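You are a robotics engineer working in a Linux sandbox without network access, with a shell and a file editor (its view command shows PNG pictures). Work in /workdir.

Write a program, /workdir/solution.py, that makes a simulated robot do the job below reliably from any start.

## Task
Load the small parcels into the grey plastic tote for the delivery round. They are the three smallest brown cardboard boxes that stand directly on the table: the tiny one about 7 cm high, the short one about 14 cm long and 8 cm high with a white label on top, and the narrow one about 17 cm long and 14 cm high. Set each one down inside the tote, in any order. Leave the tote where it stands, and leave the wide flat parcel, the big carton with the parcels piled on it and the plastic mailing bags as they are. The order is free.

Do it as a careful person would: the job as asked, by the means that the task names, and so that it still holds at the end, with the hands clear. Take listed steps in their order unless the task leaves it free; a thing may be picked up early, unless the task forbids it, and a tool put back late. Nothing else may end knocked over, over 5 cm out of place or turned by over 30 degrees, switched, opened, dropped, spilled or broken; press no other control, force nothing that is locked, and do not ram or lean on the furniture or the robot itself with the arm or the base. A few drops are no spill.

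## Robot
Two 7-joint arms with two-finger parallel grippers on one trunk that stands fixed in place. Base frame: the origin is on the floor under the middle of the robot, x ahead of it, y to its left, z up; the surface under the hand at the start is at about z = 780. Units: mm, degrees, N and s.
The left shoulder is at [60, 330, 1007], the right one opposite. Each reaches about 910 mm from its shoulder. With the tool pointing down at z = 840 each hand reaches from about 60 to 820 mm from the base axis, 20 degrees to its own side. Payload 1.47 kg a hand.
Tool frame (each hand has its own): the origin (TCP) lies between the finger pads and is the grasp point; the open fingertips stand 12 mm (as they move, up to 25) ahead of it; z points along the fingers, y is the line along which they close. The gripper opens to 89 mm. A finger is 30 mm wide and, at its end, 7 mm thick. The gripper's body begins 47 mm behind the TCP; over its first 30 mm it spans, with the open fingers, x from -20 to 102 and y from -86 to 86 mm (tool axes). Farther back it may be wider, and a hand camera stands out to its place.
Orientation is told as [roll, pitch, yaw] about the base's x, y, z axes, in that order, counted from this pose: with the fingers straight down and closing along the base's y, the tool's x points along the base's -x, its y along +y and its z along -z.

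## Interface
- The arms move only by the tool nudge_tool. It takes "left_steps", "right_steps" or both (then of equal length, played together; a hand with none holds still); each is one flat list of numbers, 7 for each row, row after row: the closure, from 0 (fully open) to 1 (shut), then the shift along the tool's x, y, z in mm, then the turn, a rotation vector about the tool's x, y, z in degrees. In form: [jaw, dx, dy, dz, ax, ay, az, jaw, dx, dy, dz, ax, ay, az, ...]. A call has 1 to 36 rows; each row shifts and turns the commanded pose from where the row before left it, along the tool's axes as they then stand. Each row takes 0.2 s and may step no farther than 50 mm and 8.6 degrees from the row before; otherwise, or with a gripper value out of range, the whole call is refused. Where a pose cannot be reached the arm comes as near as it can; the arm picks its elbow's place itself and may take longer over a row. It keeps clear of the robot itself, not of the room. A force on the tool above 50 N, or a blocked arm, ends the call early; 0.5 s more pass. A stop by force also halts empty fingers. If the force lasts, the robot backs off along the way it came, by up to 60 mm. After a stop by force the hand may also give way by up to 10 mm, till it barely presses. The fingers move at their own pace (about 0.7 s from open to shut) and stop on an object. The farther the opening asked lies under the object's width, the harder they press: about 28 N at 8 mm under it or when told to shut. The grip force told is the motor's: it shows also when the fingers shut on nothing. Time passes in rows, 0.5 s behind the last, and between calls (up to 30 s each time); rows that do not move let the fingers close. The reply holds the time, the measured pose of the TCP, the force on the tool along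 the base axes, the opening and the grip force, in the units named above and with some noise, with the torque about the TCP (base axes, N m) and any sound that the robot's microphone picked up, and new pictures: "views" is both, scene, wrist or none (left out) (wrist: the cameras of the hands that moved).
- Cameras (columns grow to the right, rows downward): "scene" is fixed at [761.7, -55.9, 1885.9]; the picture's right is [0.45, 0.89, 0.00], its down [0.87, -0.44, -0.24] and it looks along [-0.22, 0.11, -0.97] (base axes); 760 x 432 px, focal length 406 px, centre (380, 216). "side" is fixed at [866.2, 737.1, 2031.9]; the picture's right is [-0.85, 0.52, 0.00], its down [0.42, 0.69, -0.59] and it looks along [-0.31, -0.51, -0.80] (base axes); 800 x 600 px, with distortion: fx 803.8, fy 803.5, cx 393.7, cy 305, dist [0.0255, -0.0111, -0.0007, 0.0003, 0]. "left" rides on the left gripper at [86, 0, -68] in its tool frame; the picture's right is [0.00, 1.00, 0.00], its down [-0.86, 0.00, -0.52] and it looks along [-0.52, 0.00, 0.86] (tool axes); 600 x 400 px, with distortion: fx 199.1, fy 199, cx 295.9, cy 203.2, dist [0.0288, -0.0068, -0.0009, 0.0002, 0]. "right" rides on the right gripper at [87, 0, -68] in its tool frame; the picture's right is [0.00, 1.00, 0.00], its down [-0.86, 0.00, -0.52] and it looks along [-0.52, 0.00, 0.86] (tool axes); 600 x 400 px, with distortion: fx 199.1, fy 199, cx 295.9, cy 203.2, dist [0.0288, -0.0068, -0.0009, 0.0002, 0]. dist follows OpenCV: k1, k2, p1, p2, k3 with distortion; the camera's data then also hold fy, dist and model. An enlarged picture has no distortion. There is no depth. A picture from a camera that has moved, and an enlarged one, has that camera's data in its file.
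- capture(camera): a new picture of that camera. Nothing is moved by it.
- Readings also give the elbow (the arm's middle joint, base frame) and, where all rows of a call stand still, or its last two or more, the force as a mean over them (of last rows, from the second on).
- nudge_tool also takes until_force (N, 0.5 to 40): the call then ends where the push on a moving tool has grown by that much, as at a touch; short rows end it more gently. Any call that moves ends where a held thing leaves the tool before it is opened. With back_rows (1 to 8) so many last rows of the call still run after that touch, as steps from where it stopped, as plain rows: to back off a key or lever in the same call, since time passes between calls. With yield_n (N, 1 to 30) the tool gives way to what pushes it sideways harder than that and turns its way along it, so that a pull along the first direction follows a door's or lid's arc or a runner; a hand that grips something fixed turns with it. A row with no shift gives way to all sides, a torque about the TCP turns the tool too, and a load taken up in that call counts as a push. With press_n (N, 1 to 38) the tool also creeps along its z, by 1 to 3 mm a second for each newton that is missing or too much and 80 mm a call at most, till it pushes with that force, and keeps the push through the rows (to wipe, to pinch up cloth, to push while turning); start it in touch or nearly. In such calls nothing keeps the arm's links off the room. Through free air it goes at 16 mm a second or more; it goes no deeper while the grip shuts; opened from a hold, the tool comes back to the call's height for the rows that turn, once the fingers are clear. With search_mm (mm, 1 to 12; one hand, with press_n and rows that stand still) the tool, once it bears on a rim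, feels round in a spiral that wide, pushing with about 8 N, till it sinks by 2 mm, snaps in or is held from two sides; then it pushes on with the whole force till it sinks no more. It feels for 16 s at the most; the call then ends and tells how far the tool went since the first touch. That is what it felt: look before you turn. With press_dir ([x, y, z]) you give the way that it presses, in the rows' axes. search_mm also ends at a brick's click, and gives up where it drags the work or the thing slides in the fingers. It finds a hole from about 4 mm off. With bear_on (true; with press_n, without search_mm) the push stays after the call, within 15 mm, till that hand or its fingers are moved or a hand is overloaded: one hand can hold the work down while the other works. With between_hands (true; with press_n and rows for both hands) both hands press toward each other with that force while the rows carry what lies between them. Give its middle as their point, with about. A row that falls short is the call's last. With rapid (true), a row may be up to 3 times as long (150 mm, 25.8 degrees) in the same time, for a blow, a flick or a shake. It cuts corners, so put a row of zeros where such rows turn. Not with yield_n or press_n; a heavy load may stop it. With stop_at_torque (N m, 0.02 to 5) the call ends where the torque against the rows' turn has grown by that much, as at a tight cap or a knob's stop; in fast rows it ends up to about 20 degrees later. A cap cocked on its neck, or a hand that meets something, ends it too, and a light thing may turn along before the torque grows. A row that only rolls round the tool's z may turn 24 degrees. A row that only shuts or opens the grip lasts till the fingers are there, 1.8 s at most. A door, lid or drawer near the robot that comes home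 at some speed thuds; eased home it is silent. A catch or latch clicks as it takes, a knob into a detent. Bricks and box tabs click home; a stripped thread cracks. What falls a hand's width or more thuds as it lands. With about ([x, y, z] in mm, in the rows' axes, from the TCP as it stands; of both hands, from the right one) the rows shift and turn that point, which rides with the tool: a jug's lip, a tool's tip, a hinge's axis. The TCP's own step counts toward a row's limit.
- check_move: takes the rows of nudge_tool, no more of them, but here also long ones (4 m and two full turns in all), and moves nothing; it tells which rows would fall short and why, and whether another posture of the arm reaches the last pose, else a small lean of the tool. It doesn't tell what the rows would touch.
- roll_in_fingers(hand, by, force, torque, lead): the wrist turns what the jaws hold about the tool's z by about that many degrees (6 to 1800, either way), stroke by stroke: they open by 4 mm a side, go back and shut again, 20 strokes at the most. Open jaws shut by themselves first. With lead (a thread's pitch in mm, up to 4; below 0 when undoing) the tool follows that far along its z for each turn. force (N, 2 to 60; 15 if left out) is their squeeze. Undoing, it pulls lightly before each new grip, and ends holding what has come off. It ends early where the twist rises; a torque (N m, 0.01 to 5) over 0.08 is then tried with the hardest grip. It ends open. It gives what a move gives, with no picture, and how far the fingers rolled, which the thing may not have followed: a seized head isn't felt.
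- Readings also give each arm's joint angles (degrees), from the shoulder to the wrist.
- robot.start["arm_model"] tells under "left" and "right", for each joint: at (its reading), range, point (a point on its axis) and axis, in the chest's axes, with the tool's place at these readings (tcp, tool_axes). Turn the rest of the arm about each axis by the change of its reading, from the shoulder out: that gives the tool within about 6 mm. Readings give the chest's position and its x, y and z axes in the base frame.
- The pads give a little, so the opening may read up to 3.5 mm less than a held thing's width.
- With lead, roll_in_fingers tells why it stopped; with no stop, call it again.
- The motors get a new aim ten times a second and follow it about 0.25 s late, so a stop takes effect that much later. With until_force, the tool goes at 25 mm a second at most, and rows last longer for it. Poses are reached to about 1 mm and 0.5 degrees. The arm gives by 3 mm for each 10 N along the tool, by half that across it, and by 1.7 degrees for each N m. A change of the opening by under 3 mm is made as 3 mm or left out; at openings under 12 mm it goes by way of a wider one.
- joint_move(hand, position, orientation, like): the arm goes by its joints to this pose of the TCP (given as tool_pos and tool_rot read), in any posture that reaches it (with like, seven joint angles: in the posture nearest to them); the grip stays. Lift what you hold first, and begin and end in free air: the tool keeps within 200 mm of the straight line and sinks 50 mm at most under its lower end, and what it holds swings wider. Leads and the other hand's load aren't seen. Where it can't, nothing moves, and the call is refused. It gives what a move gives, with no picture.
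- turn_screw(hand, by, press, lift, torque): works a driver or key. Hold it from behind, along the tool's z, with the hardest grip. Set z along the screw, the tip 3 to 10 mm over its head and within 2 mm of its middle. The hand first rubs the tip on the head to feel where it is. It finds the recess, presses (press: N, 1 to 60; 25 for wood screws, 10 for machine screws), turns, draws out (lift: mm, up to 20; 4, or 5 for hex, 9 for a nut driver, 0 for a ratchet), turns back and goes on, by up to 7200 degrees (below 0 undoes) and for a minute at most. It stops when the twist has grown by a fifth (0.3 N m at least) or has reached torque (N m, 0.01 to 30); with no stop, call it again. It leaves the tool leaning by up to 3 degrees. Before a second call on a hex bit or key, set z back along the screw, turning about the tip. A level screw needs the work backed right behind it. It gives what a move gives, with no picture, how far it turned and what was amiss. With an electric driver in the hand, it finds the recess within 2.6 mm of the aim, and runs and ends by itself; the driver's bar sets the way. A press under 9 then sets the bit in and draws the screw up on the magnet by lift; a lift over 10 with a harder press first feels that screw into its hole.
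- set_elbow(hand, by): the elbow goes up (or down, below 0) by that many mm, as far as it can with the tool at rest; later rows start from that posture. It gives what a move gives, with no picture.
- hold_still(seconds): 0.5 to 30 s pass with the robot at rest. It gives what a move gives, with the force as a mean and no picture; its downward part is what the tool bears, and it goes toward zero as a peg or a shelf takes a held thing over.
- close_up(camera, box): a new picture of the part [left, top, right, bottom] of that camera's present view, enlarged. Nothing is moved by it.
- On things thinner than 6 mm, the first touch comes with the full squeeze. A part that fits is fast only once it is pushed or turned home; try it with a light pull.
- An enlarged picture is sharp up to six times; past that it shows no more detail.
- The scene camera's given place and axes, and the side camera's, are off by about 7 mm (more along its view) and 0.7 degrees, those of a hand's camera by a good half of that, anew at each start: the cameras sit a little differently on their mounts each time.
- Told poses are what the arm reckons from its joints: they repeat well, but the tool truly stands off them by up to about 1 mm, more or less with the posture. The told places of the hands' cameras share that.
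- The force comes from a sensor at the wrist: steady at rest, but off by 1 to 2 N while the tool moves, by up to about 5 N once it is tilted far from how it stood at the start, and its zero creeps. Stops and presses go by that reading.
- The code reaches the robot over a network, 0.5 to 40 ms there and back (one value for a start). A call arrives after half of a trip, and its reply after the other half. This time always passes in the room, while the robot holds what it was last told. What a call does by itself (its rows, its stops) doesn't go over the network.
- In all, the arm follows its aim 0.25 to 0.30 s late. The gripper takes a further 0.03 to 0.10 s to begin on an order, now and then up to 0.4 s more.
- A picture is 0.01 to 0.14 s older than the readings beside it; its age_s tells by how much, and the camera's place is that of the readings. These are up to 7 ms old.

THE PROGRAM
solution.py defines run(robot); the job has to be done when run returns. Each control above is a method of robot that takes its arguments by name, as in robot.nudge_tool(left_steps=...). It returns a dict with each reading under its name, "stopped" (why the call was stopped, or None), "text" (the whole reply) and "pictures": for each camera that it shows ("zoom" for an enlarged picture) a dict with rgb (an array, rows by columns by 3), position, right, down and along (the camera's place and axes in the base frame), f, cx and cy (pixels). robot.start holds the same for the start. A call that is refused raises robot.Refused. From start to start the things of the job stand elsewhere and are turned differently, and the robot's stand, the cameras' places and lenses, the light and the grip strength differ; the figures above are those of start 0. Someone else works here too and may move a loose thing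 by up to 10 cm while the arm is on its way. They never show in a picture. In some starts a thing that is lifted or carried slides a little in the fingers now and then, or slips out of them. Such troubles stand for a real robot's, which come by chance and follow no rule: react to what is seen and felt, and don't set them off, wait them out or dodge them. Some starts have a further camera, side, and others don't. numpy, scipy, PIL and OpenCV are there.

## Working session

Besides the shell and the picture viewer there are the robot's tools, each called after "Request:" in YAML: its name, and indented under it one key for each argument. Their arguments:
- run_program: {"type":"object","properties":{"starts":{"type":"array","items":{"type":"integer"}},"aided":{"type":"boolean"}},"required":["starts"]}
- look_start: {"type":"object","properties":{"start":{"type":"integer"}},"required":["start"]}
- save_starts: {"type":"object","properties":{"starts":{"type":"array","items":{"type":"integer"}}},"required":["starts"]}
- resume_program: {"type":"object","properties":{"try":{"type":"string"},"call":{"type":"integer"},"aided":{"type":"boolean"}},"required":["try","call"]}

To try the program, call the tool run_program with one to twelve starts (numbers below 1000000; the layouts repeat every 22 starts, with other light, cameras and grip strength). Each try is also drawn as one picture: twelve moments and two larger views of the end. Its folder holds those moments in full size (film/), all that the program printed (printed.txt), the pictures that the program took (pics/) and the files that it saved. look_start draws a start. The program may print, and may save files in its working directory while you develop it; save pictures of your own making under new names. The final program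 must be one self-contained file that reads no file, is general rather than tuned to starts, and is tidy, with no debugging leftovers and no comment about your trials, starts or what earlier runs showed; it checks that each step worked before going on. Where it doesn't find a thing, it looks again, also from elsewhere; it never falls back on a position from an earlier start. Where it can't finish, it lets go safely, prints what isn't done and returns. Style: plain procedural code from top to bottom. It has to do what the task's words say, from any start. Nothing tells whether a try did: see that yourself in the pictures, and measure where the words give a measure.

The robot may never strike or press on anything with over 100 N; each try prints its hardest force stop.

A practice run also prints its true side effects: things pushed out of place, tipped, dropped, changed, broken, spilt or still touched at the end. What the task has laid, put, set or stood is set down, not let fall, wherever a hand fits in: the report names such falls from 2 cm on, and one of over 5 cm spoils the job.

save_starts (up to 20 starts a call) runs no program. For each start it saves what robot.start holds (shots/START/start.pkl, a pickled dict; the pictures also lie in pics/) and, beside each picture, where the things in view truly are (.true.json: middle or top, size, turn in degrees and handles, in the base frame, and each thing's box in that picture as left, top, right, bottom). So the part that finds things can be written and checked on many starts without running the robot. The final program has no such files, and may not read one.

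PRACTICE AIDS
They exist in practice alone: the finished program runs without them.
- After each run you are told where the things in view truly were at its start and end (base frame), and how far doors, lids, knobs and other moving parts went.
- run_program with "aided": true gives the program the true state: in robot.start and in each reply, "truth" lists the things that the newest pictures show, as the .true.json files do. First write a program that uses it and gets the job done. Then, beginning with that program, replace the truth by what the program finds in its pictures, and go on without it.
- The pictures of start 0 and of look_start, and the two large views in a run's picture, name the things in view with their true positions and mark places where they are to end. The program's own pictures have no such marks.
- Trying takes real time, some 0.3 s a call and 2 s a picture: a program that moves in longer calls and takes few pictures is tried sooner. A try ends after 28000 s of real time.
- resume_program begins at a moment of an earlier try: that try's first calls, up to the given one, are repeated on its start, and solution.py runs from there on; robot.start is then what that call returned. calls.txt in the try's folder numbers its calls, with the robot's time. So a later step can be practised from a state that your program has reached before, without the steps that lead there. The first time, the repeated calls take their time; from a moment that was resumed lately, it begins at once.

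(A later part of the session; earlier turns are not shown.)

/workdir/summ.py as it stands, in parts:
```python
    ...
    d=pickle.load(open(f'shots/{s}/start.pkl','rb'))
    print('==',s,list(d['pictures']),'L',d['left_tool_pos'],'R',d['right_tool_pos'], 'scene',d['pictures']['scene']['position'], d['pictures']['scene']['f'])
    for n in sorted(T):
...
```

View /workdir/my/a.png

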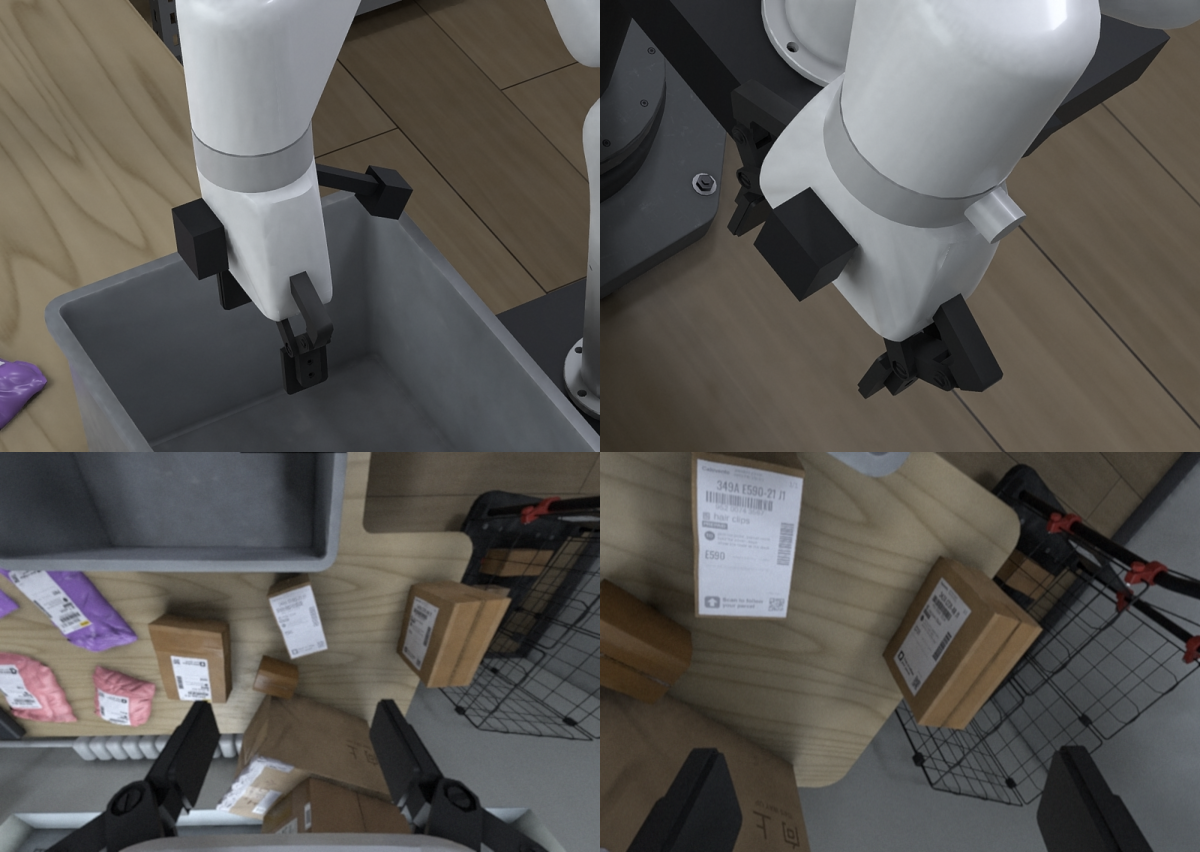

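```bash
cd /workdir; cat > kit.py <<'E'
import numpy as np, json, glob, pickle, cv2
from scipy.spatial.transform import Rotation as Rot
R0=np.diag([-1.,1,-1])
def truth(s):
    T={}
    for f in glob.glob(f'/workdir/shots/{s}/pics/*.true.json'):
        for t in json.load(open(f))['things']: T[t['name']]=t
    return T
def start(s): return pickle.load(open(f'/workdir/shots/{s}/start.pkl','rb'))
def loadpic(f):
    p=json.load(open(f[:-4]+'.json')); p={k:(np.array(v) if isinstance(v,list) else v) for k,v in p.items()}
    p['rgb']=cv2.imread(f)[:,:,::-1].copy(); return p
def project(p,X):
    X=np.asarray(X,float)-p['position']
    z=X@p['along']; x=X@p['right']/z; y=X@p['down']/z
    if 'dist' in p:
        k1,k2,p1,p2,k3=p['dist']; r=x*x+y*y; g=1+r*(k1+r*(k2+r*k3))
        x,y=x*g+2*p1*x*y+p2*(r+2*x*x), y*g+p1*(r+2*y*y)+2*p2*x*y
    return np.stack([p['cx']+p['f']*x,p['cy']+p.get('fy',p['f'])*y],-1)
def ray(p,uv):
    K=np.array([[p['f'],0,p['cx']],[0,p.get('fy',p['f']),p['cy']],[0,0,1.]])
    n=cv2.undistortPoints(np.array(uv,float).reshape(-1,1,2),K,np.array(p.get('dist',np.zeros(5)),float)).reshape(-1,2)
    return n[:,:1]*p['right']+n[:,1:]*p['down']+p['along']
def onplane(p,uv,z):
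    d=ray(p,uv); return p['position']+d*((z-p['position'][2])/d[:,2:])
def corners(c,size,yaw):
    s=np.array([[x,y,z] for z in(-1,1) for x,y in((-1,-1),(1,-1),(1,1),(-1,1))])*np.array(size)/2
    return s@Rot.from_euler('z',yaw,degrees=True).as_matrix().T+c
E12=[(0,1),(1,2),(2,3),(3,0),(4,5),(5,6),(6,7),(7,4),(0,4),(1,5),(2,6),(3,7)]
def drawbox(im,p,c,size,yaw,col=(0,255,0),k=1):
    C=corners(np.array(c),size,yaw)
    for a,b in E12:
        P=C[a]+np.linspace(0,1,12)[:,None]*(C[b]-C[a])
        if ((P-p['position'])@p['along']).min()<10: continue
        uv=(project(p,P)+.5)*k-.5
        cv2.polylines(im,[np.round(uv*16).astype(np.int32)],False,col,1,cv2.LINE_AA,4)
def fk(m,q):
    q=np.atleast_2d(q); n=len(q)
    R=np.tile(np.eye(3),(n,1,1)); t=np.tile([0,0,1007.],(n,1)); P=[];A=[]
    for j in range(7):
        a=np.array(m['axis'][j]);a/=np.linalg.norm(a);p=np.array(m['point'][j])
        P.append(R@p+t);A.append(R@a)
        Rj=Rot.from_rotvec(np.radians(q[:,j]-m['at'][j])[:,None]*a).as_matrix()
        t=t+np.einsum('nij,nj->ni',R,p-Rj@p); R=R@Rj
    return R@np.array(m['tcp'])+t, R@np.array(m['tool_axes']).T, np.stack(P,1), np.stack(A,1)
def ik(m,p,R,q,it=60):
    q=np.array(q,float); lo,hi=np.array(m['range']).T
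    for i in range(it):
        t,Rt,P,A=fk(m,q)
        e=np.hstack([(p-t)/300,Rot.from_matrix(R@Rt.transpose(0,2,1)).as_rotvec()])
        J=np.concatenate([np.cross(A,t[:,None]-P)/300,A],2).transpose(0,2,1)
        dq=np.einsum('nji,nj->ni',J,np.linalg.solve(J@J.transpose(0,2,1)+1e-3*np.eye(6),e[...,None])[...,0])
        dq*=np.minimum(1,0.3/(np.abs(dq).max(1,keepdims=True)+1e-9))
        q=np.clip(q+np.degrees(dq),lo+2,hi-2)
    return q,np.linalg.norm(e,axis=1)*300,P
E
cat > t1.py <<'E'
from kit import *
d=start(0); m=d['arm_model']['right']
t,R,P,A=fk(m,[-27.5, 38.5, 75.5, 62.4, -19.2, 91.7, -175.3]); print(t,Rot.from_matrix(R[0]@R0).as_euler('xyz',degrees=True),P.round())
t,R,P,A=fk(m,[0]*7); print(t,R,P.round(),A.round(2))
t,R,P,A=fk(d['arm_model']['left'],[0]*7); print(t,R,P.round(),A.round(2))
rng=np.random.default_rng(0)
for c in [(822,-98),(822,-148),(822,-198)]:
  for lean in (0,5,10):
    for tilt in (15,20,25,30,35,40,45,50):
        yaw=-111
        Rb=Rot.from_euler('z',yaw+180,degrees=True).as_matrix()  # box x points away
        # tool x = +box x (camera far side), z down
        Rt=Rb@np.diag([1.,-1,-1])@Rot.from_euler('y',tilt,degrees=True).as_matrix()@Rot.from_euler('x',-lean,degrees=True).as_matrix()
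        p=np.array([*c,825.])-Rb[:,0]*15
        q0=np.array([17,50,0,90,0,60,0])+rng.normal(0,25,(30,7))
        q,e,P=ik(m,p,Rt,q0)
        ok=e<1
        if ok.any():
            i=np.argmax(np.where(ok,P[:,3,2]+P[:,5,2],-1)); print(c,lean,tilt,Rt[:,2].round(2),ok.sum(),q[i].round(),P[i,3].round(),P[i,5].round())
        else: print(c,lean,tilt,'no',e.min().round())
E
python3 t1.py
```

```text
[[ 599.48281854  -99.29883152 1150.44469284]] [19.70718464 -9.81051338 30.2480373 ] [[[  60. -330. 1007.]
  [  60. -330. 1007.]
  [ 222. -414. 1236.]
  [ 254. -374. 1228.]
  [ 546. -234. 1364.]
  [ 546. -234. 1364.]
  [ 604. -155. 1289.]]]
[[ -41.06349593 -329.93302941 1889.2371807 ]] [[[-1.00000089e+00 -8.83102235e-05 -4.38638001e-05]
  [ 9.05860234e-05 -1.00000198e+00  9.52321659e-05]
  [-4.27323583e-05  9.59482387e-05  1.00000252e+00]]] [[[  60. -330. 1007.]
  [  60. -330. 1007.]
  [  60. -330. 1300.]
  [ 112. -330. 1300.]
  [  35. -330. 1642.]
  [  35. -330. 1642.]
  [ -41. -330. 1739.]]] [[[ 0.  0.  1.]
  [-0.  1.  0.]
  [-0. -0.  1.]
  [ 0.  1. -0.]
  [-0.  0.  1.]
  [ 0.  1. -0.]
  [-0.  0.  1.]]]
[[ -41.30626594  329.97555786 1889.3404704 ]] [[[-1.00000012e+00 -2.32653932e-04 -1.28736669e-04]
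  [ 2.32805658e-04 -1.00000013e+00  6.43603824e-05]
  [-1.28911649e-04  6.41704301e-05  1.00000015e+00]]] [[[  60.  330. 1007.]
  [  60.  330. 1007.]
  [  60.  330. 1300.]
  [ 112.  330. 1300.]
  [  35.  330. 1643.]
  [  35.  330. 1643.]
  [ -41.  330. 1740.]]] [[[ 0.  0. -1.]
  [ 0.  1.  0.]
  [ 0.  0. -1.]
  [ 0.  1. -0.]
  [ 0. -0. -1.]
  [ 0.  1. -0.]
  [ 0. -0. -1.]]]
(822, -98) 0 15 no 23.0
(822, -98) 0 20 no 16.0
(822, -98) 0 25 no 7.0
(822, -98) 0 30 [ 0.18  0.47 -0.87] 30 [  8.  73.   4.  32.  25.  61. -69.] [ 352. -283. 1041.] [ 698. -223. 1025.]
(822, -98) 0 35 [ 0.21  0.54 -0.82] 30 [ 10.  69.  -3.  42.  39.  57. -78.] [ 348. -282. 1065.] [ 692. -230. 1018.]
(822, -98) 0 40 [ 0.23  0.6  -0.77] 30 [ 11.  66.  -6.  47.  51.  55. -86.] [ 345. -281. 1076.] [ 687. -237. 1010.]
(822, -98) 0 45 [ 0.25  0.66 -0.71] 28 [  6.  65.   4.  52.  48.  51. -90.] [ 346. -297. 1084.] [ 683. -248.  999.]
(822, -98) 0 50 [ 0.27  0.72 -0.64] 30 [ 10.  65.  -7.  53.  66.  54. -99.] [ 344. -286. 1085.] [ 681. -255.  992.]
(822, -98) 5 15 no 10.0
(822, -98) 5 20 [ 0.2   0.29 -0.94] 30 [ 14.  77.  -8.  23.  23.  66. -62.] [ 350. -265. 1020.] [ 692. -189. 1038.]
(822, -98) 5 25 [ 0.23  0.36 -0.9 ] 30 [ 12.  67.  -0.  42.  23.  54. -67.] [ 344. -270. 1072.] [ 686. -199. 1030.]
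(822, -98) 5 30 [ 0.26  0.43 -0.86] 30 [ 12.  64.  -2.  50.  32.  49. -74.] [ 341. -273. 1088.] [ 679. -207. 1022.]
(822, -98) 5 35 [ 0.29  0.5  -0.82] 29 [ 10.  62.   1.  55.  38.  45. -80.] [ 339. -279. 1098.] [ 674. -216. 1013.]
(822, -98) 5 40 [ 0.31  0.57 -0.76] 30 [ 12.  61.  -5.  57.  51.  45. -89.] [ 336. -274. 1102.] [ 670. -222. 1007.]
(822, -98) 5 45 [ 0.33  0.63 -0.7 ] 30 [ 11.  61.  -3.  60.  59.  44. -95.] [ 336. -280. 1106.] [ 667. -231.  999.]
(822, -98) 5 50 [ 0.35  0.68 -0.64] 29 [   7.   60.    2.   62.   62.   43. -101.] [ 338. -292. 1107.] [ 665. -240.  990.]
(822, -98) 10 15 [ 0.25  0.18 -0.95] 30 [ 14.  69.   0.  37.   7.  57. -56.] [ 343. -257. 1062.] [ 682. -169. 1038.]
(822, -98) 10 20 [ 0.28  0.25 -0.93] 30 [ 15.  64.  -4.  48.  18.  49. -62.] [ 337. -257. 1087.] [ 674. -178. 1030.]
(822, -98) 10 25 [ 0.31  0.33 -0.89] 29 [ 15.  61.  -4.  54.  26.  44. -68.] [ 333. -260. 1101.] [ 668. -186. 1022.]
(822, -98) 10 30 [ 0.34  0.4  -0.85] 29 [ 15.  60.  -5.  59.  36.  40. -76.] [ 331. -261. 1110.] [ 662. -193. 1015.]
(822, -98) 10 35 [ 0.36  0.47 -0.81] 30 [ 17.  59. -10.  62.  50.  40. -85.] [ 327. -255. 1114.] [ 658. -198. 1010.]
(822, -98) 10 40 [ 0.39  0.53 -0.75] 29 [ 12.  58.  -0.  65.  50.  35. -90.] [ 330. -274. 1119.] [ 654. -208. 1001.]
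(822, -98) 10 45 [ 0.41  0.59 -0.7 ] 30 [  8.  57.   5.  67.  55.  33. -97.] [ 331. -286. 1121.] [ 651. -216.  994.]
(822, -98) 10 50 [ 0.43  0.64 -0.63] 30 [   7.   57.    5.   68.   64.   34. -105.] [ 332. -291. 1121.] [ 650. -224.  988.]
(822, -148) 0 15 no 17.0
(822, -148) 0 20 no 9.0
(822, -148) 0 25 [ 0.15  0.39 -0.91] 30 [  3.  77.  17.  25.   6.  68. -66.] [ 356. -300. 1025.] [ 704. -261. 1035.]
(822, -148) 0 30 [ 0.18  0.47 -0.87] 30 [  6.  69.  -1.  40.  32.  61. -76.] [ 350. -299. 1066.] [ 698. -265. 1030.]
(822, -148) 0 35 [ 0.21  0.54 -0.82] 30 [  6.  66.  -3.  46.  41.  58. -83.] [ 347. -301. 1079.] [ 693. -274. 1022.]
(822, -148) 0 40 [ 0.23  0.6  -0.77] 30 [  8.  65.  -8.  50.  53.  58. -90.] [ 345. -299. 1086.] [ 689. -283. 1014.]
(822, -148) 0 45 [ 0.25  0.66 -0.71] 30 [  2.  63.   2.  54.  50.  54. -94.] [ 345. -317. 1091.] [ 685. -294. 1003.]
(822, -148) 0 50 [ 0.27  0.72 -0.64] 30 [   4.   63.   -3.   55.   62.   56. -101.] [ 345. -313. 1091.] [ 682. -303.  995.]
(822, -148) 5 15 [ 0.17  0.21 -0.96] 26 [  9.  76.   1.  23.   9.  69. -61.] [ 353. -280. 1025.] [ 698. -222. 1047.]
(822, -148) 5 20 [ 0.2   0.29 -0.94] 29 [ 10.  67.  -2.  41.  20.  59. -67.] [ 346. -283. 1073.] [ 692. -231. 1040.]
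(822, -148) 5 25 [ 0.23  0.36 -0.9 ] 29 [  9.  63.  -2.  49.  26.  53. -73.] [ 342. -288. 1091.] [ 685. -242. 1033.]
(822, -148) 5 30 [ 0.26  0.43 -0.86] 30 [  8.  61.  -1.  54.  33.  49. -79.] [ 340. -293. 1102.] [ 680. -252. 1025.]
(822, -148) 5 35 [ 0.29  0.5  -0.82] 30 [ 14.  61. -14.  57.  54.  52. -89.] [ 336. -276. 1105.] [ 676. -256. 1020.]
(822, -148) 5 40 [ 0.31  0.57 -0.76] 29 [ 10.  60.  -9.  60.  56.  49. -94.] [ 336. -288. 1110.] [ 672. -267. 1012.]
(822, -148) 5 45 [ 0.33  0.63 -0.7 ] 29 [  5.  59.  -1.  62.  57.  46. -99.] [ 337. -305. 1113.] [ 669. -278. 1002.]
(822, -148) 5 50 [ 0.35  0.68 -0.64] 29 [  16.   61.  -23.   63.   83.   57. -108.] [ 335. -272. 1105.] [ 669. -286.  996.]
(822, -148) 10 15 [ 0.25  0.18 -0.95] 30 [ 12.  63.  -3.  48.  12.  53. -63.] [ 339. -273. 1092.] [ 681. -210. 1039.]
(822, -148) 10 20 [ 0.28  0.25 -0.93] 30 [ 12.  60.  -4.  55.  20.  47. -68.] [ 335. -275. 1106.] [ 674. -220. 1032.]
(822, -148) 10 25 [ 0.31  0.33 -0.89] 30 [ 13.  59.  -6.  59.  31.  44. -75.] [ 332. -275. 1115.] [ 668. -228. 1025.]
(822, -148) 10 30 [ 0.34  0.4  -0.85] 29 [ 11.  57.  -4.  63.  37.  41. -81.] [ 330. -282. 1122.] [ 663. -237. 1018.]
(822, -148) 10 35 [ 0.36  0.47 -0.81] 30 [  7.  56.   2.  66.  39.  37. -86.] [ 330. -296. 1127.] [ 658. -247. 1010.]
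(822, -148) 10 40 [ 0.39  0.53 -0.75] 30 [  9.  56.  -2.  67.  54.  38. -95.] [ 329. -291. 1128.] [ 656. -253. 1006.]
(822, -148) 10 45 [ 0.41  0.59 -0.7 ] 29 [ -0.  56.  11.  70.  49.  34. -98.] [ 332. -321. 1128.] [ 652. -265.  995.]
(822, -148) 10 50 [ 0.43  0.64 -0.63] 29 [   1.   56.    7.   70.   63.   37. -108.] [ 332. -317. 1128.] [ 652. -272.  991.]
(822, -198) 0 15 no 12.0
(822, -198) 0 20 no 4.0
(822, -198) 0 25 [ 0.15  0.39 -0.91] 30 [  2.  71.   1.  34.  24.  66. -74.] [ 354. -317. 1053.] [ 704. -301. 1040.]
(822, -198) 0 30 [ 0.18  0.47 -0.87] 30 [  2.  67.  -0.  43.  32.  62. -80.] [ 350. -321. 1074.] [ 698. -311. 1032.]
(822, -198) 0 35 [ 0.21  0.54 -0.82] 30 [  2.  65.  -4.  47.  42.  60. -87.] [ 348. -321. 1083.] [ 694. -320. 1025.]
(822, -198) 0 40 [ 0.23  0.6  -0.77] 29 [  1.  64.  -2.  51.  47.  59. -92.] [ 346. -328. 1089.] [ 690. -331. 1016.]
(822, -198) 0 45 [ 0.25  0.66 -0.71] 30 [ -0.  63.  -2.  53.  54.  58. -98.] [ 346. -332. 1091.] [ 686. -341. 1006.]
(822, -198) 0 50 [ 0.27  0.72 -0.64] 29 [   0.   64.   -5.   55.   63.   60. -103.] [ 346. -333. 1090.] [ 684. -352.  997.]
(822, -198) 5 15 [ 0.17  0.21 -0.96] 30 [  6.  68.  -1.  37.  13.  64. -67.] [ 350. -299. 1066.] [ 699. -264. 1049.]
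(822, -198) 5 20 [ 0.2   0.29 -0.94] 30 [  5.  64.  -1.  46.  20.  58. -72.] [ 345. -304. 1088.] [ 692. -276. 1042.]
(822, -198) 5 25 [ 0.23  0.36 -0.9 ] 30 [  4.  61.   1.  52.  25.  53. -77.] [ 342. -312. 1101.] [ 686. -287. 1035.]
(822, -198) 5 30 [ 0.26  0.43 -0.86] 30 [  5.  60.  -3.  56.  36.  51. -84.] [ 339. -310. 1108.] [ 681. -296. 1028.]
(822, -198) 5 35 [ 0.29  0.5  -0.82] 30 [  5.  59.  -6.  59.  46.  51. -91.] [ 338. -309. 1112.] [ 677. -304. 1022.]
(822, -198) 5 40 [ 0.31  0.57 -0.76] 30 [  4.  59.  -4.  61.  52.  50. -96.] [ 337. -316. 1115.] [ 673. -315. 1014.]
(822, -198) 5 45 [ 0.33  0.63 -0.7 ] 30 [   2.   59.   -3.   63.   59.   50. -102.] [ 337. -322. 1115.] [ 671. -325. 1005.]
(822, -198) 5 50 [ 0.35  0.68 -0.64] 30 [   1.   59.   -4.   64.   66.   52. -108.] [ 338. -326. 1114.] [ 669. -336.  996.]
(822, -198) 10 15 [ 0.25  0.18 -0.95] 29 [  8.  60.  -3.  53.  14.  51. -68.] [ 338. -292. 1107.] [ 681. -254. 1040.]
(822, -198) 10 20 [ 0.28  0.25 -0.93] 29 [  6.  58.  -0.  59.  18.  46. -72.] [ 335. -301. 1117.] [ 674. -266. 1033.]
(822, -198) 10 25 [ 0.31  0.33 -0.89] 30 [  4.  57.   2.  63.  23.  43. -77.] [ 333. -310. 1125.] [ 668. -276. 1026.]
(822, -198) 10 30 [ 0.34  0.4  -0.85] 30 [  6.  56.  -3.  65.  38.  42. -86.] [ 330. -303. 1129.] [ 664. -282. 1021.]
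(822, -198) 10 35 [ 0.36  0.47 -0.81] 29 [  3.  55.   2.  67.  41.  40. -91.] [ 330. -316. 1132.] [ 660. -292. 1014.]
(822, -198) 10 40 [ 0.39  0.53 -0.75] 30 [  11.   56.  -14.   68.   64.   46. -102.] [ 329. -291. 1129.] [ 660. -297. 1012.]
(822, -198) 10 45 [ 0.41  0.59 -0.7 ] 30 [  -1.   55.    5.   70.   56.   39. -104.] [ 330. -330. 1132.] [ 655. -311. 1001.]
(822, -198) 10 50 [ 0.43  0.64 -0.63] 29 [   2.   55.   -1.   70.   69.   44. -112.] [ 331. -323. 1130.] [ 655. -320.  995.]
```

```bash
cd /workdir; python3 - <<'E'
from kit import *
ims=[]
for s in [1,2,5,9,12,13]:
    im=start(s)['pictures']['side']['rgb'][:,:,::-1].copy()
    im=cv2.resize(im,(532,400),interpolation=cv2.INTER_AREA)
    cv2.putText(im,str(s),(5,25),0,0.9,(0,255,255),2); ims.append(im)
cv2.imwrite('my/a.png',np.vstack([np.hstack(ims[:3]),np.hstack(ims[3:])]))
E
```

```text
(no output)
```

View /workdir/my/a.png

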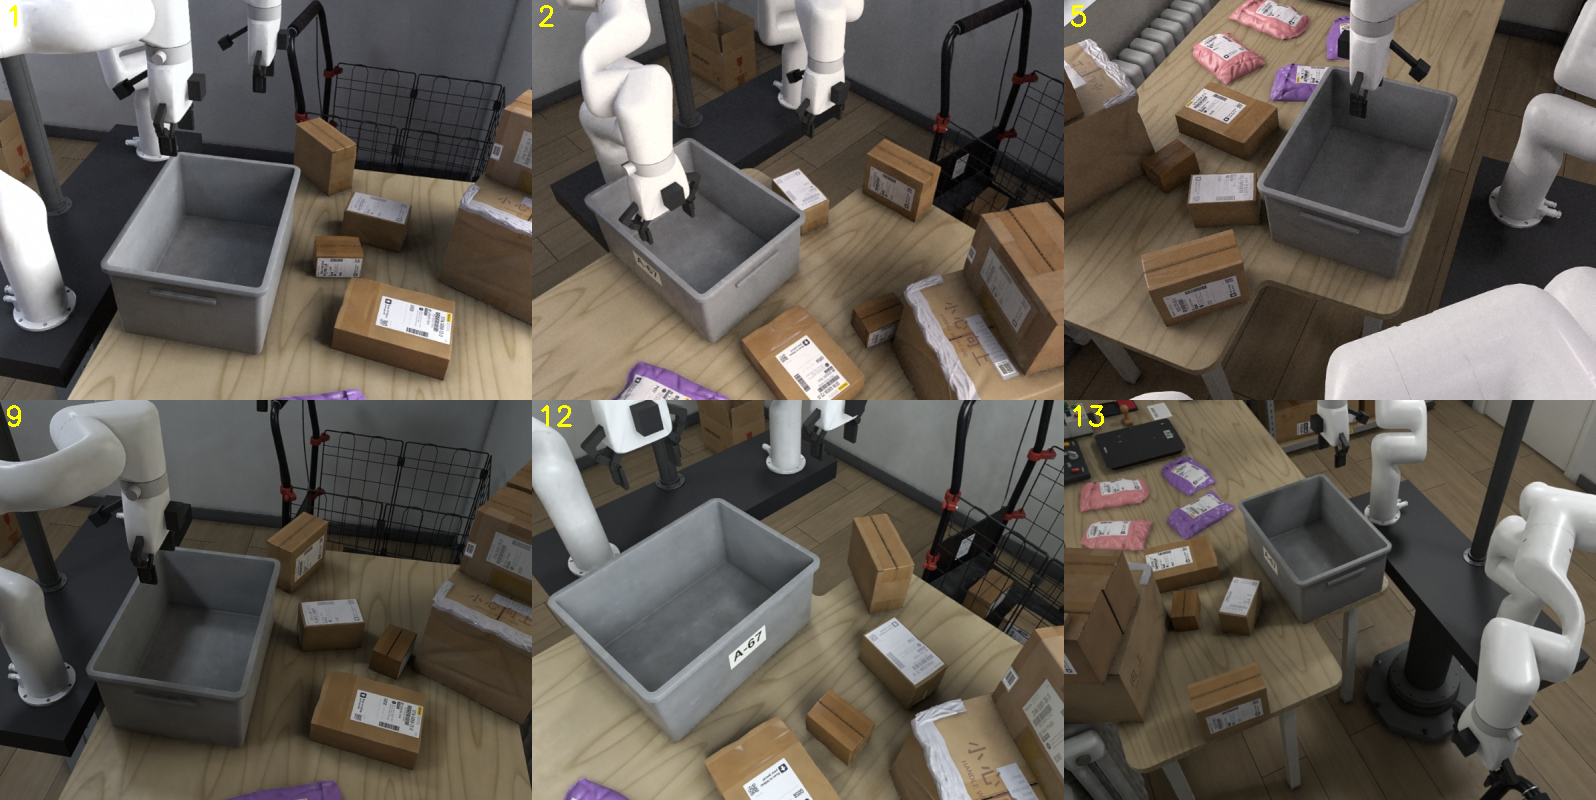

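```bash
cd /workdir; cat > solution.py <<'E'
import numpy as np, pickle, time
from scipy.spatial.transform import Rotation as Rot
R0=np.diag([-1.,1,-1])
def pose(r,h):
    return np.array(r[h+'_tool_pos']), Rot.from_euler('xyz',r[h+'_tool_rot'],degrees=True).as_matrix()@R0
def rows(p,R,p2,R2,jaw,mm=45,deg=8):
    rv=Rot.from_matrix(R.T@R2).as_rotvec(degrees=True)
    n=int(max(1,np.ceil(np.linalg.norm(p2-p)/mm),np.ceil(np.linalg.norm(rv)/deg)))
    out=[]
    for i in range(n):
        Ri=R@Rot.from_rotvec(rv*i/n,degrees=True).as_matrix()
        out+=[jaw,*(Ri.T@(p2-p)/n),*(rv/n)]
    return [float(x) for x in out]+[jaw,0,0,0,0,0,0]*2
def E(*a): return Rot.from_euler('xyz',a,degrees=True).as_matrix()@R0
def run(robot):
    S={'r':robot.start}; log=[]
    def go(h,p2,R2,jaw=0,views=None):
        p,R=pose(S['r'],h)
        kw={'views':views} if views else {}
        S['r']=robot.nudge_tool(**{h+'_steps':rows(p,R,np.array(p2,float),R2,jaw)},**kw)
        r=S['r']; print(h,r[h+'_tool_pos'],r[h+'_tool_rot'],r[h+'_joint angles'],r[h+'_width'],r['stopped'])
        return r
    def zoom(c,box):
        z=robot.close_up(camera=c,box=box); log.append((dict(S['r']),z['pictures']['zoom']))
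    def cap(c):
        z=robot.capture(camera=c); log.append((dict(S['r']),z['pictures'][c]))
    p,R=pose(S['r'],'left'); go('left',p+[0,0,100],R)
    go('left',[450,330,1200],E(0,0,0))
    go('left',[450,250,1200],E(-60,0,0))
    go('right',[450,-150,1150],E(0,0,0))
    zoom('left',[200,100,400,300]); cap('left')
    go('right',[450,-150,1150],E(0,0,-90))
    zoom('left',[200,100,400,300])
    go('right',[450,-150,1150],E(0,0,-90),jaw=0.25)
    zoom('left',[200,100,400,300])
    go('right',[450,-150,1150],E(0,0,-90),jaw=0.1)
    go('right',[450,-150,1150],E(0,0,-90),jaw=0.5)
    go('left',[450,330,1200],E(0,0,0))
    go('right',[550,-150,1200],E(0,0,0))
    cap('right'); zoom('right',[150,220,450,400]); zoom('right',[160,230,240,310])
    go('right',[650,-350,1100],E(0,-20,0)); cap('right')
    go('right',[650,0,1100],E(0,-20,0)); cap('right')
    go('right',[400,-250,1200],E(0,25,0)); cap('right')
    go('right',[350,-500,1200],E(0,0,0)); cap('right'); cap('scene'); cap('side')
    pickle.dump(log,open('log.pkl','wb'))
E
```

```text
(no output)
```

Request:
run_program:
  starts: [0]
  aided: true

```text
start 0: the program ran to its end; ended at 32 s after 27 calls; force stops 0; side effects: none; picture: runs/004_start0/film.png
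truly, at the start (base frame, mm): narrow parcel middle [683.0, 187.0, 849.0], turned 94.0 degrees; tote top [400.0, -250.0, 784.0], turned -90.0 degrees; short parcel middle [658.0, -91.0, 822.0], turned -73.0 degrees; tiny parcel middle [822.0, -148.0, 813.0], turned -111.0 degrees; tote box middle [400.0, -250.0, 870.0], turned -90.0 degrees; right elastic cord middle [426.0, 731.0, 744.0]; wide flat parcel middle [776.0, -335.0, 811.0], turned -98.0 degrees
truly, at the end (base frame, mm): narrow parcel middle [683.0, 187.0, 849.0], turned 94.0 degrees; tote top [400.0, -250.0, 784.0], turned -90.0 degrees; short parcel middle [658.0, -91.0, 822.0], turned -73.0 degrees; tiny parcel middle [822.0, -148.0, 813.0], turned -111.0 degrees; tote box middle [400.0, -250.0, 870.0], turned -90.0 degrees
left [393.6, 551.7, 1196.1] [0.0, 0.0, 0.0] [-37.5, -9.9, 3.3, 89.4, 0.6, 100.4, 145.9] 88.7 None
left [450.1, 329.8, 1200.6] [0.0, 0.0, 0.0] [-26.6, -12.6, 21.7, 90.2, 4.7, 101.4, 175.6] 88.7 None
left [450.3, 249.7, 1199.3] [-60.2, 0.0, -0.2] [-27.8, -11.8, 5.7, 108.4, 57.6, 105.8, 162.5] 88.7 None
right [449.8, -149.7, 1150.3] [0.1, -0.1, 0.0] [110.7, -26.9, -64.0, 93.7, -24.2, 98.0, -134.2] 88.7 None
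right [450.4, -149.7, 1150.0] [0.0, -0.1, -89.7] [90.8, -14.6, -55.6, 94.4, -12.1, 93.9, -55.0] 88.7 None
right [450.3, -149.6, 1150.0] [0.0, -0.1, -90.2] [90.7, -14.5, -55.5, 94.4, -12.1, 93.9, -54.6] 66.8 None
right [449.8, -150.5, 1149.9] [0.0, -0.1, -90.2] [90.6, -14.8, -55.3, 94.6, -12.3, 93.9, -54.5] 79.9 None
right [449.8, -150.5, 1149.9] [0.0, -0.1, -90.2] [90.6, -14.8, -55.3, 94.6, -12.3, 93.9, -54.5] 44.8 None
left [449.1, 329.9, 1200.5] [0.1, -0.2, 0.1] [-25.1, -12.8, 20.4, 90.6, 4.4, 101.2, 175.8] 88.7 None
right [550.4, -150.6, 1200.2] [0.3, 0.0, 0.4] [52.9, 25.9, -56.5, 52.4, 23.3, 110.9, -172.3] 88.7 None
right [649.6, -349.9, 1099.8] [-0.1, -19.8, -0.1] [-53.0, 10.4, 56.1, 94.2, -10.6, 60.3, -175.1] 88.7 None
right [649.7, -0.0, 1101.1] [0.2, -20.1, -0.1] [4.9, 35.9, 48.6, 60.4, -40.5, 79.5, -133.4] 88.7 None
right [400.4, -250.6, 1199.9] [0.1, 24.7, 0.2] [-42.6, 5.2, 56.6, 73.0, 2.4, 128.1, -164.3] 88.7 None
right [349.3, -500.3, 1200.2] [-0.1, 0.3, -0.2] [-92.3, 66.0, 144.2, 91.8, -51.1, 137.0, -150.5] 88.7 None
```

```bash
cd /workdir; cat > t2.py <<'E'
from kit import *
L=pickle.load(open('runs/004_start0/log.pkl','rb'))
def pose(r,h): return np.array(r[h+'_tool_pos']), Rot.from_euler('xyz',r[h+'_tool_rot'],degrees=True).as_matrix()@R0
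ims=[]
for i,plane in ((0,'xz'),(2,'yz'),(3,'yz')):
    r,p=L[i]; t,R=pose(r,'right')
    print(i,R.T@(p['position']-t))
    # rectify onto tool plane
    u,v=np.meshgrid(np.arange(-120,120,.5),np.arange(-260,40,.5))
    X=np.stack([u,0*u,v],-1) if plane=='xz' else np.stack([0*u,u,v],-1)
    uv=project(p,X@R.T+t).astype(np.float32)
    im=cv2.remap(p['rgb'][:,:,::-1],uv[...,0],uv[...,1],cv2.INTER_CUBIC)
    im=(255*(im/255.)**.6).astype(np.uint8)
    for a in range(-120,120,20):
        cv2.line(im,((a+120)*2,0),((a+120)*2,600),(0,255,0) if a else (0,0,255),1); cv2.putText(im,str(a),((a+120)*2,595),0,.35,(0,255,255))
    for a in range(-260,40,20):
        cv2.line(im,(0,(a+260)*2),(480,(a+260)*2),(0,255,0) if a else (0,0,255),1); cv2.putText(im,str(a),(0,(a+260)*2),0,.35,(0,255,255))
    im0=cv2.remap(p['rgb'][:,:,::-1],uv[...,0],uv[...,1],cv2.INTER_CUBIC);im0=(255*(im0/255.)**.6).astype(np.uint8)
    ims.append(cv2.addWeighted(im,.5,im0,.5,0))
cv2.imwrite('my/a.png',np.hstack(ims))
E
python3 t2.py
```

```text
0 [ 85.85500676 458.24442628 -82.35031025]
2 [458.30054861 -84.10074284 -84.10001304]
3 [457.54953446 -87.99819197 -84.09870227]
```

View /workdir/my/a.png

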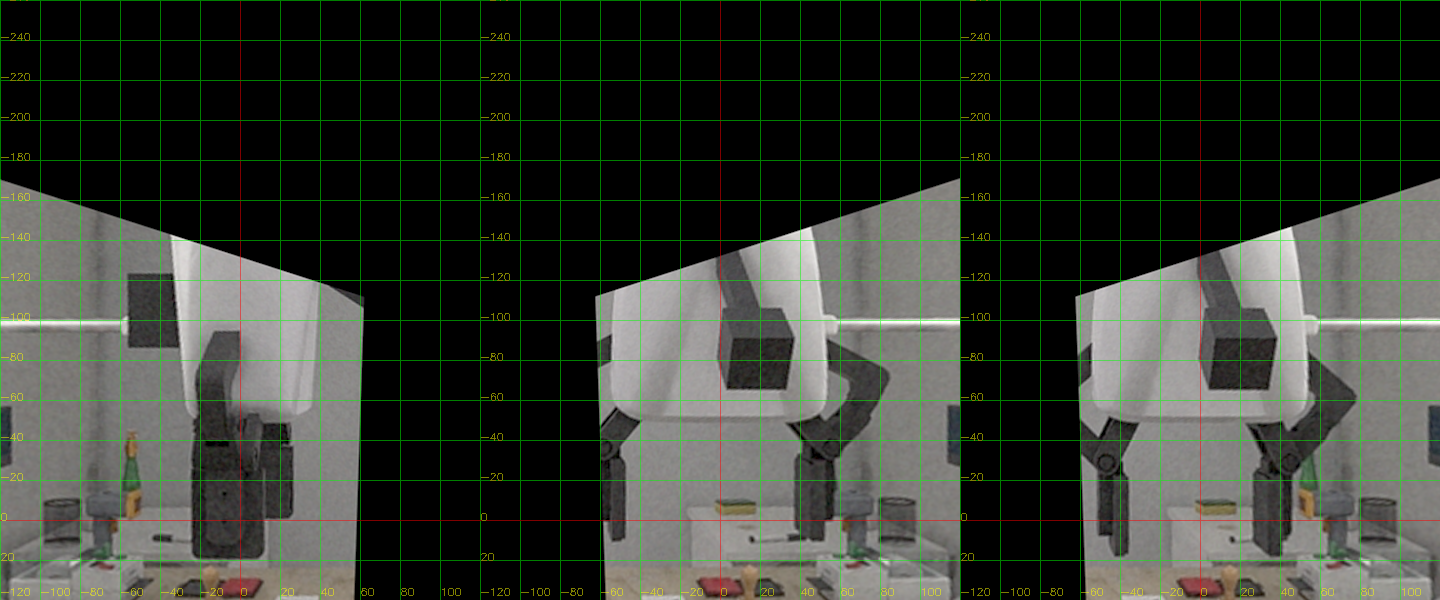

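```bash
cd /workdir; cat > t2.py <<'E'
from kit import *
L=pickle.load(open('runs/004_start0/log.pkl','rb'))
T=truth(0)
ims=[]
for i in (4,5,7,8,9,10):
    r,p=L[i]; im=p['rgb'][:,:,::-1].copy()
    if i!=5:
      for n,t in T.items():
        if 'centre' in t and 'size' in t: drawbox(im,p,t['centre'],t['size'],t['yaw'])
    im=cv2.copyMakeBorder(im,0,400-im.shape[0],0,600-im.shape[1],0)
    ims.append(im)
cv2.imwrite('my/a.png',np.vstack([np.hstack(ims[i:i+2]) for i in (0,2,4)]))
E
python3 t2.py
```

```text
(no output)
```

View /workdir/my/a.png

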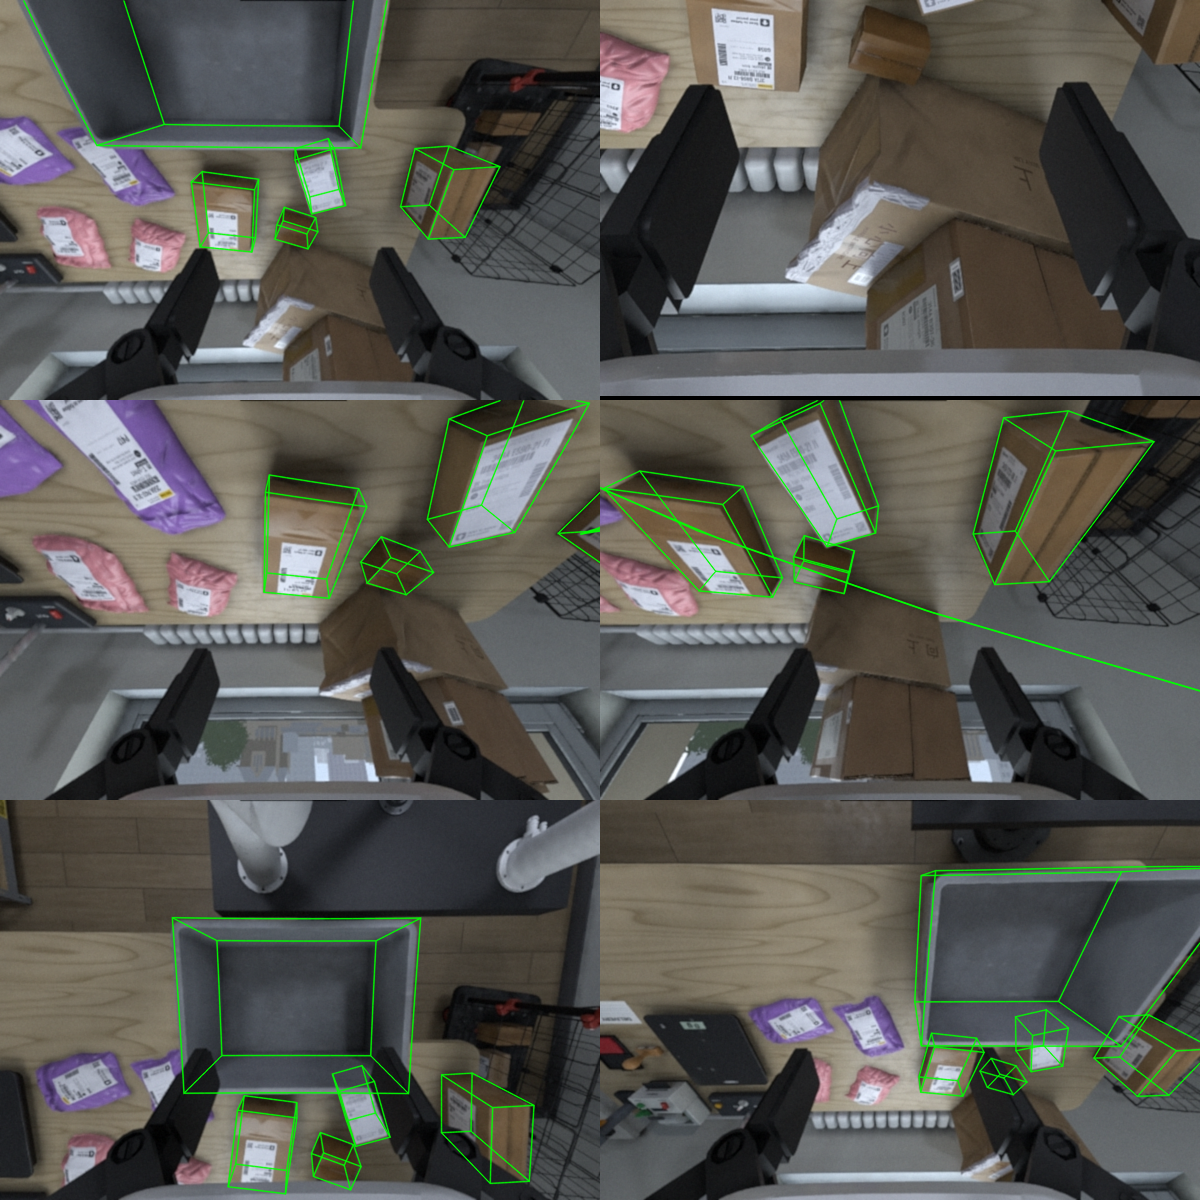

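```bash
cd /workdir; cat > t2.py <<'E'
from kit import *
L=pickle.load(open('runs/004_start0/log.pkl','rb'))
def rect(p,z,x0=700,x1=1300,y0=-350,y1=350,s=1.5,off=(0,0)):
    X,Y=np.meshgrid(np.arange(x0,x1,s),np.arange(y1,y0,-s))
    uv=project(p,np.stack([X+off[0],Y+off[1],0*X+z],-1)).astype(np.float32)
    im=cv2.remap(p['rgb'][:,:,::-1],uv[...,0],uv[...,1],cv2.INTER_CUBIC)
    im=(255*(im/255.)**.7).astype(np.uint8); g=im.copy()
    for a in range(x0,x1,100): cv2.line(g,(int((a-x0)/s),0),(int((a-x0)/s),999),(0,255,0)); cv2.putText(im,str(a),(int((a-x0)/s),12),0,.4,(0,255,255))
    for a in range(-300,y1,100): cv2.line(g,(0,int((y1-a)/s)),(999,int((y1-a)/s)),(0,255,0)); cv2.putText(im,str(a),(0,int((y1-a)/s)),0,.4,(0,255,255))
    return cv2.addWeighted(im,.75,g,.25,0)
s12=start(12)['pictures']['scene']; s13=start(13)['pictures']['scene']
ps=[(L[5][1],(0,0)),(L[8][1],(0,0)),(s12,(0,-50)),(s13,(0,0))]
print(truth(12).get('wide flat parcel'))
cv2.imwrite('my/a.png',np.vstack([np.hstack([rect(p,z,off=o) for p,o in ps]) for z in (780,990)]))
E
python3 t2.py
```

```text
None
```

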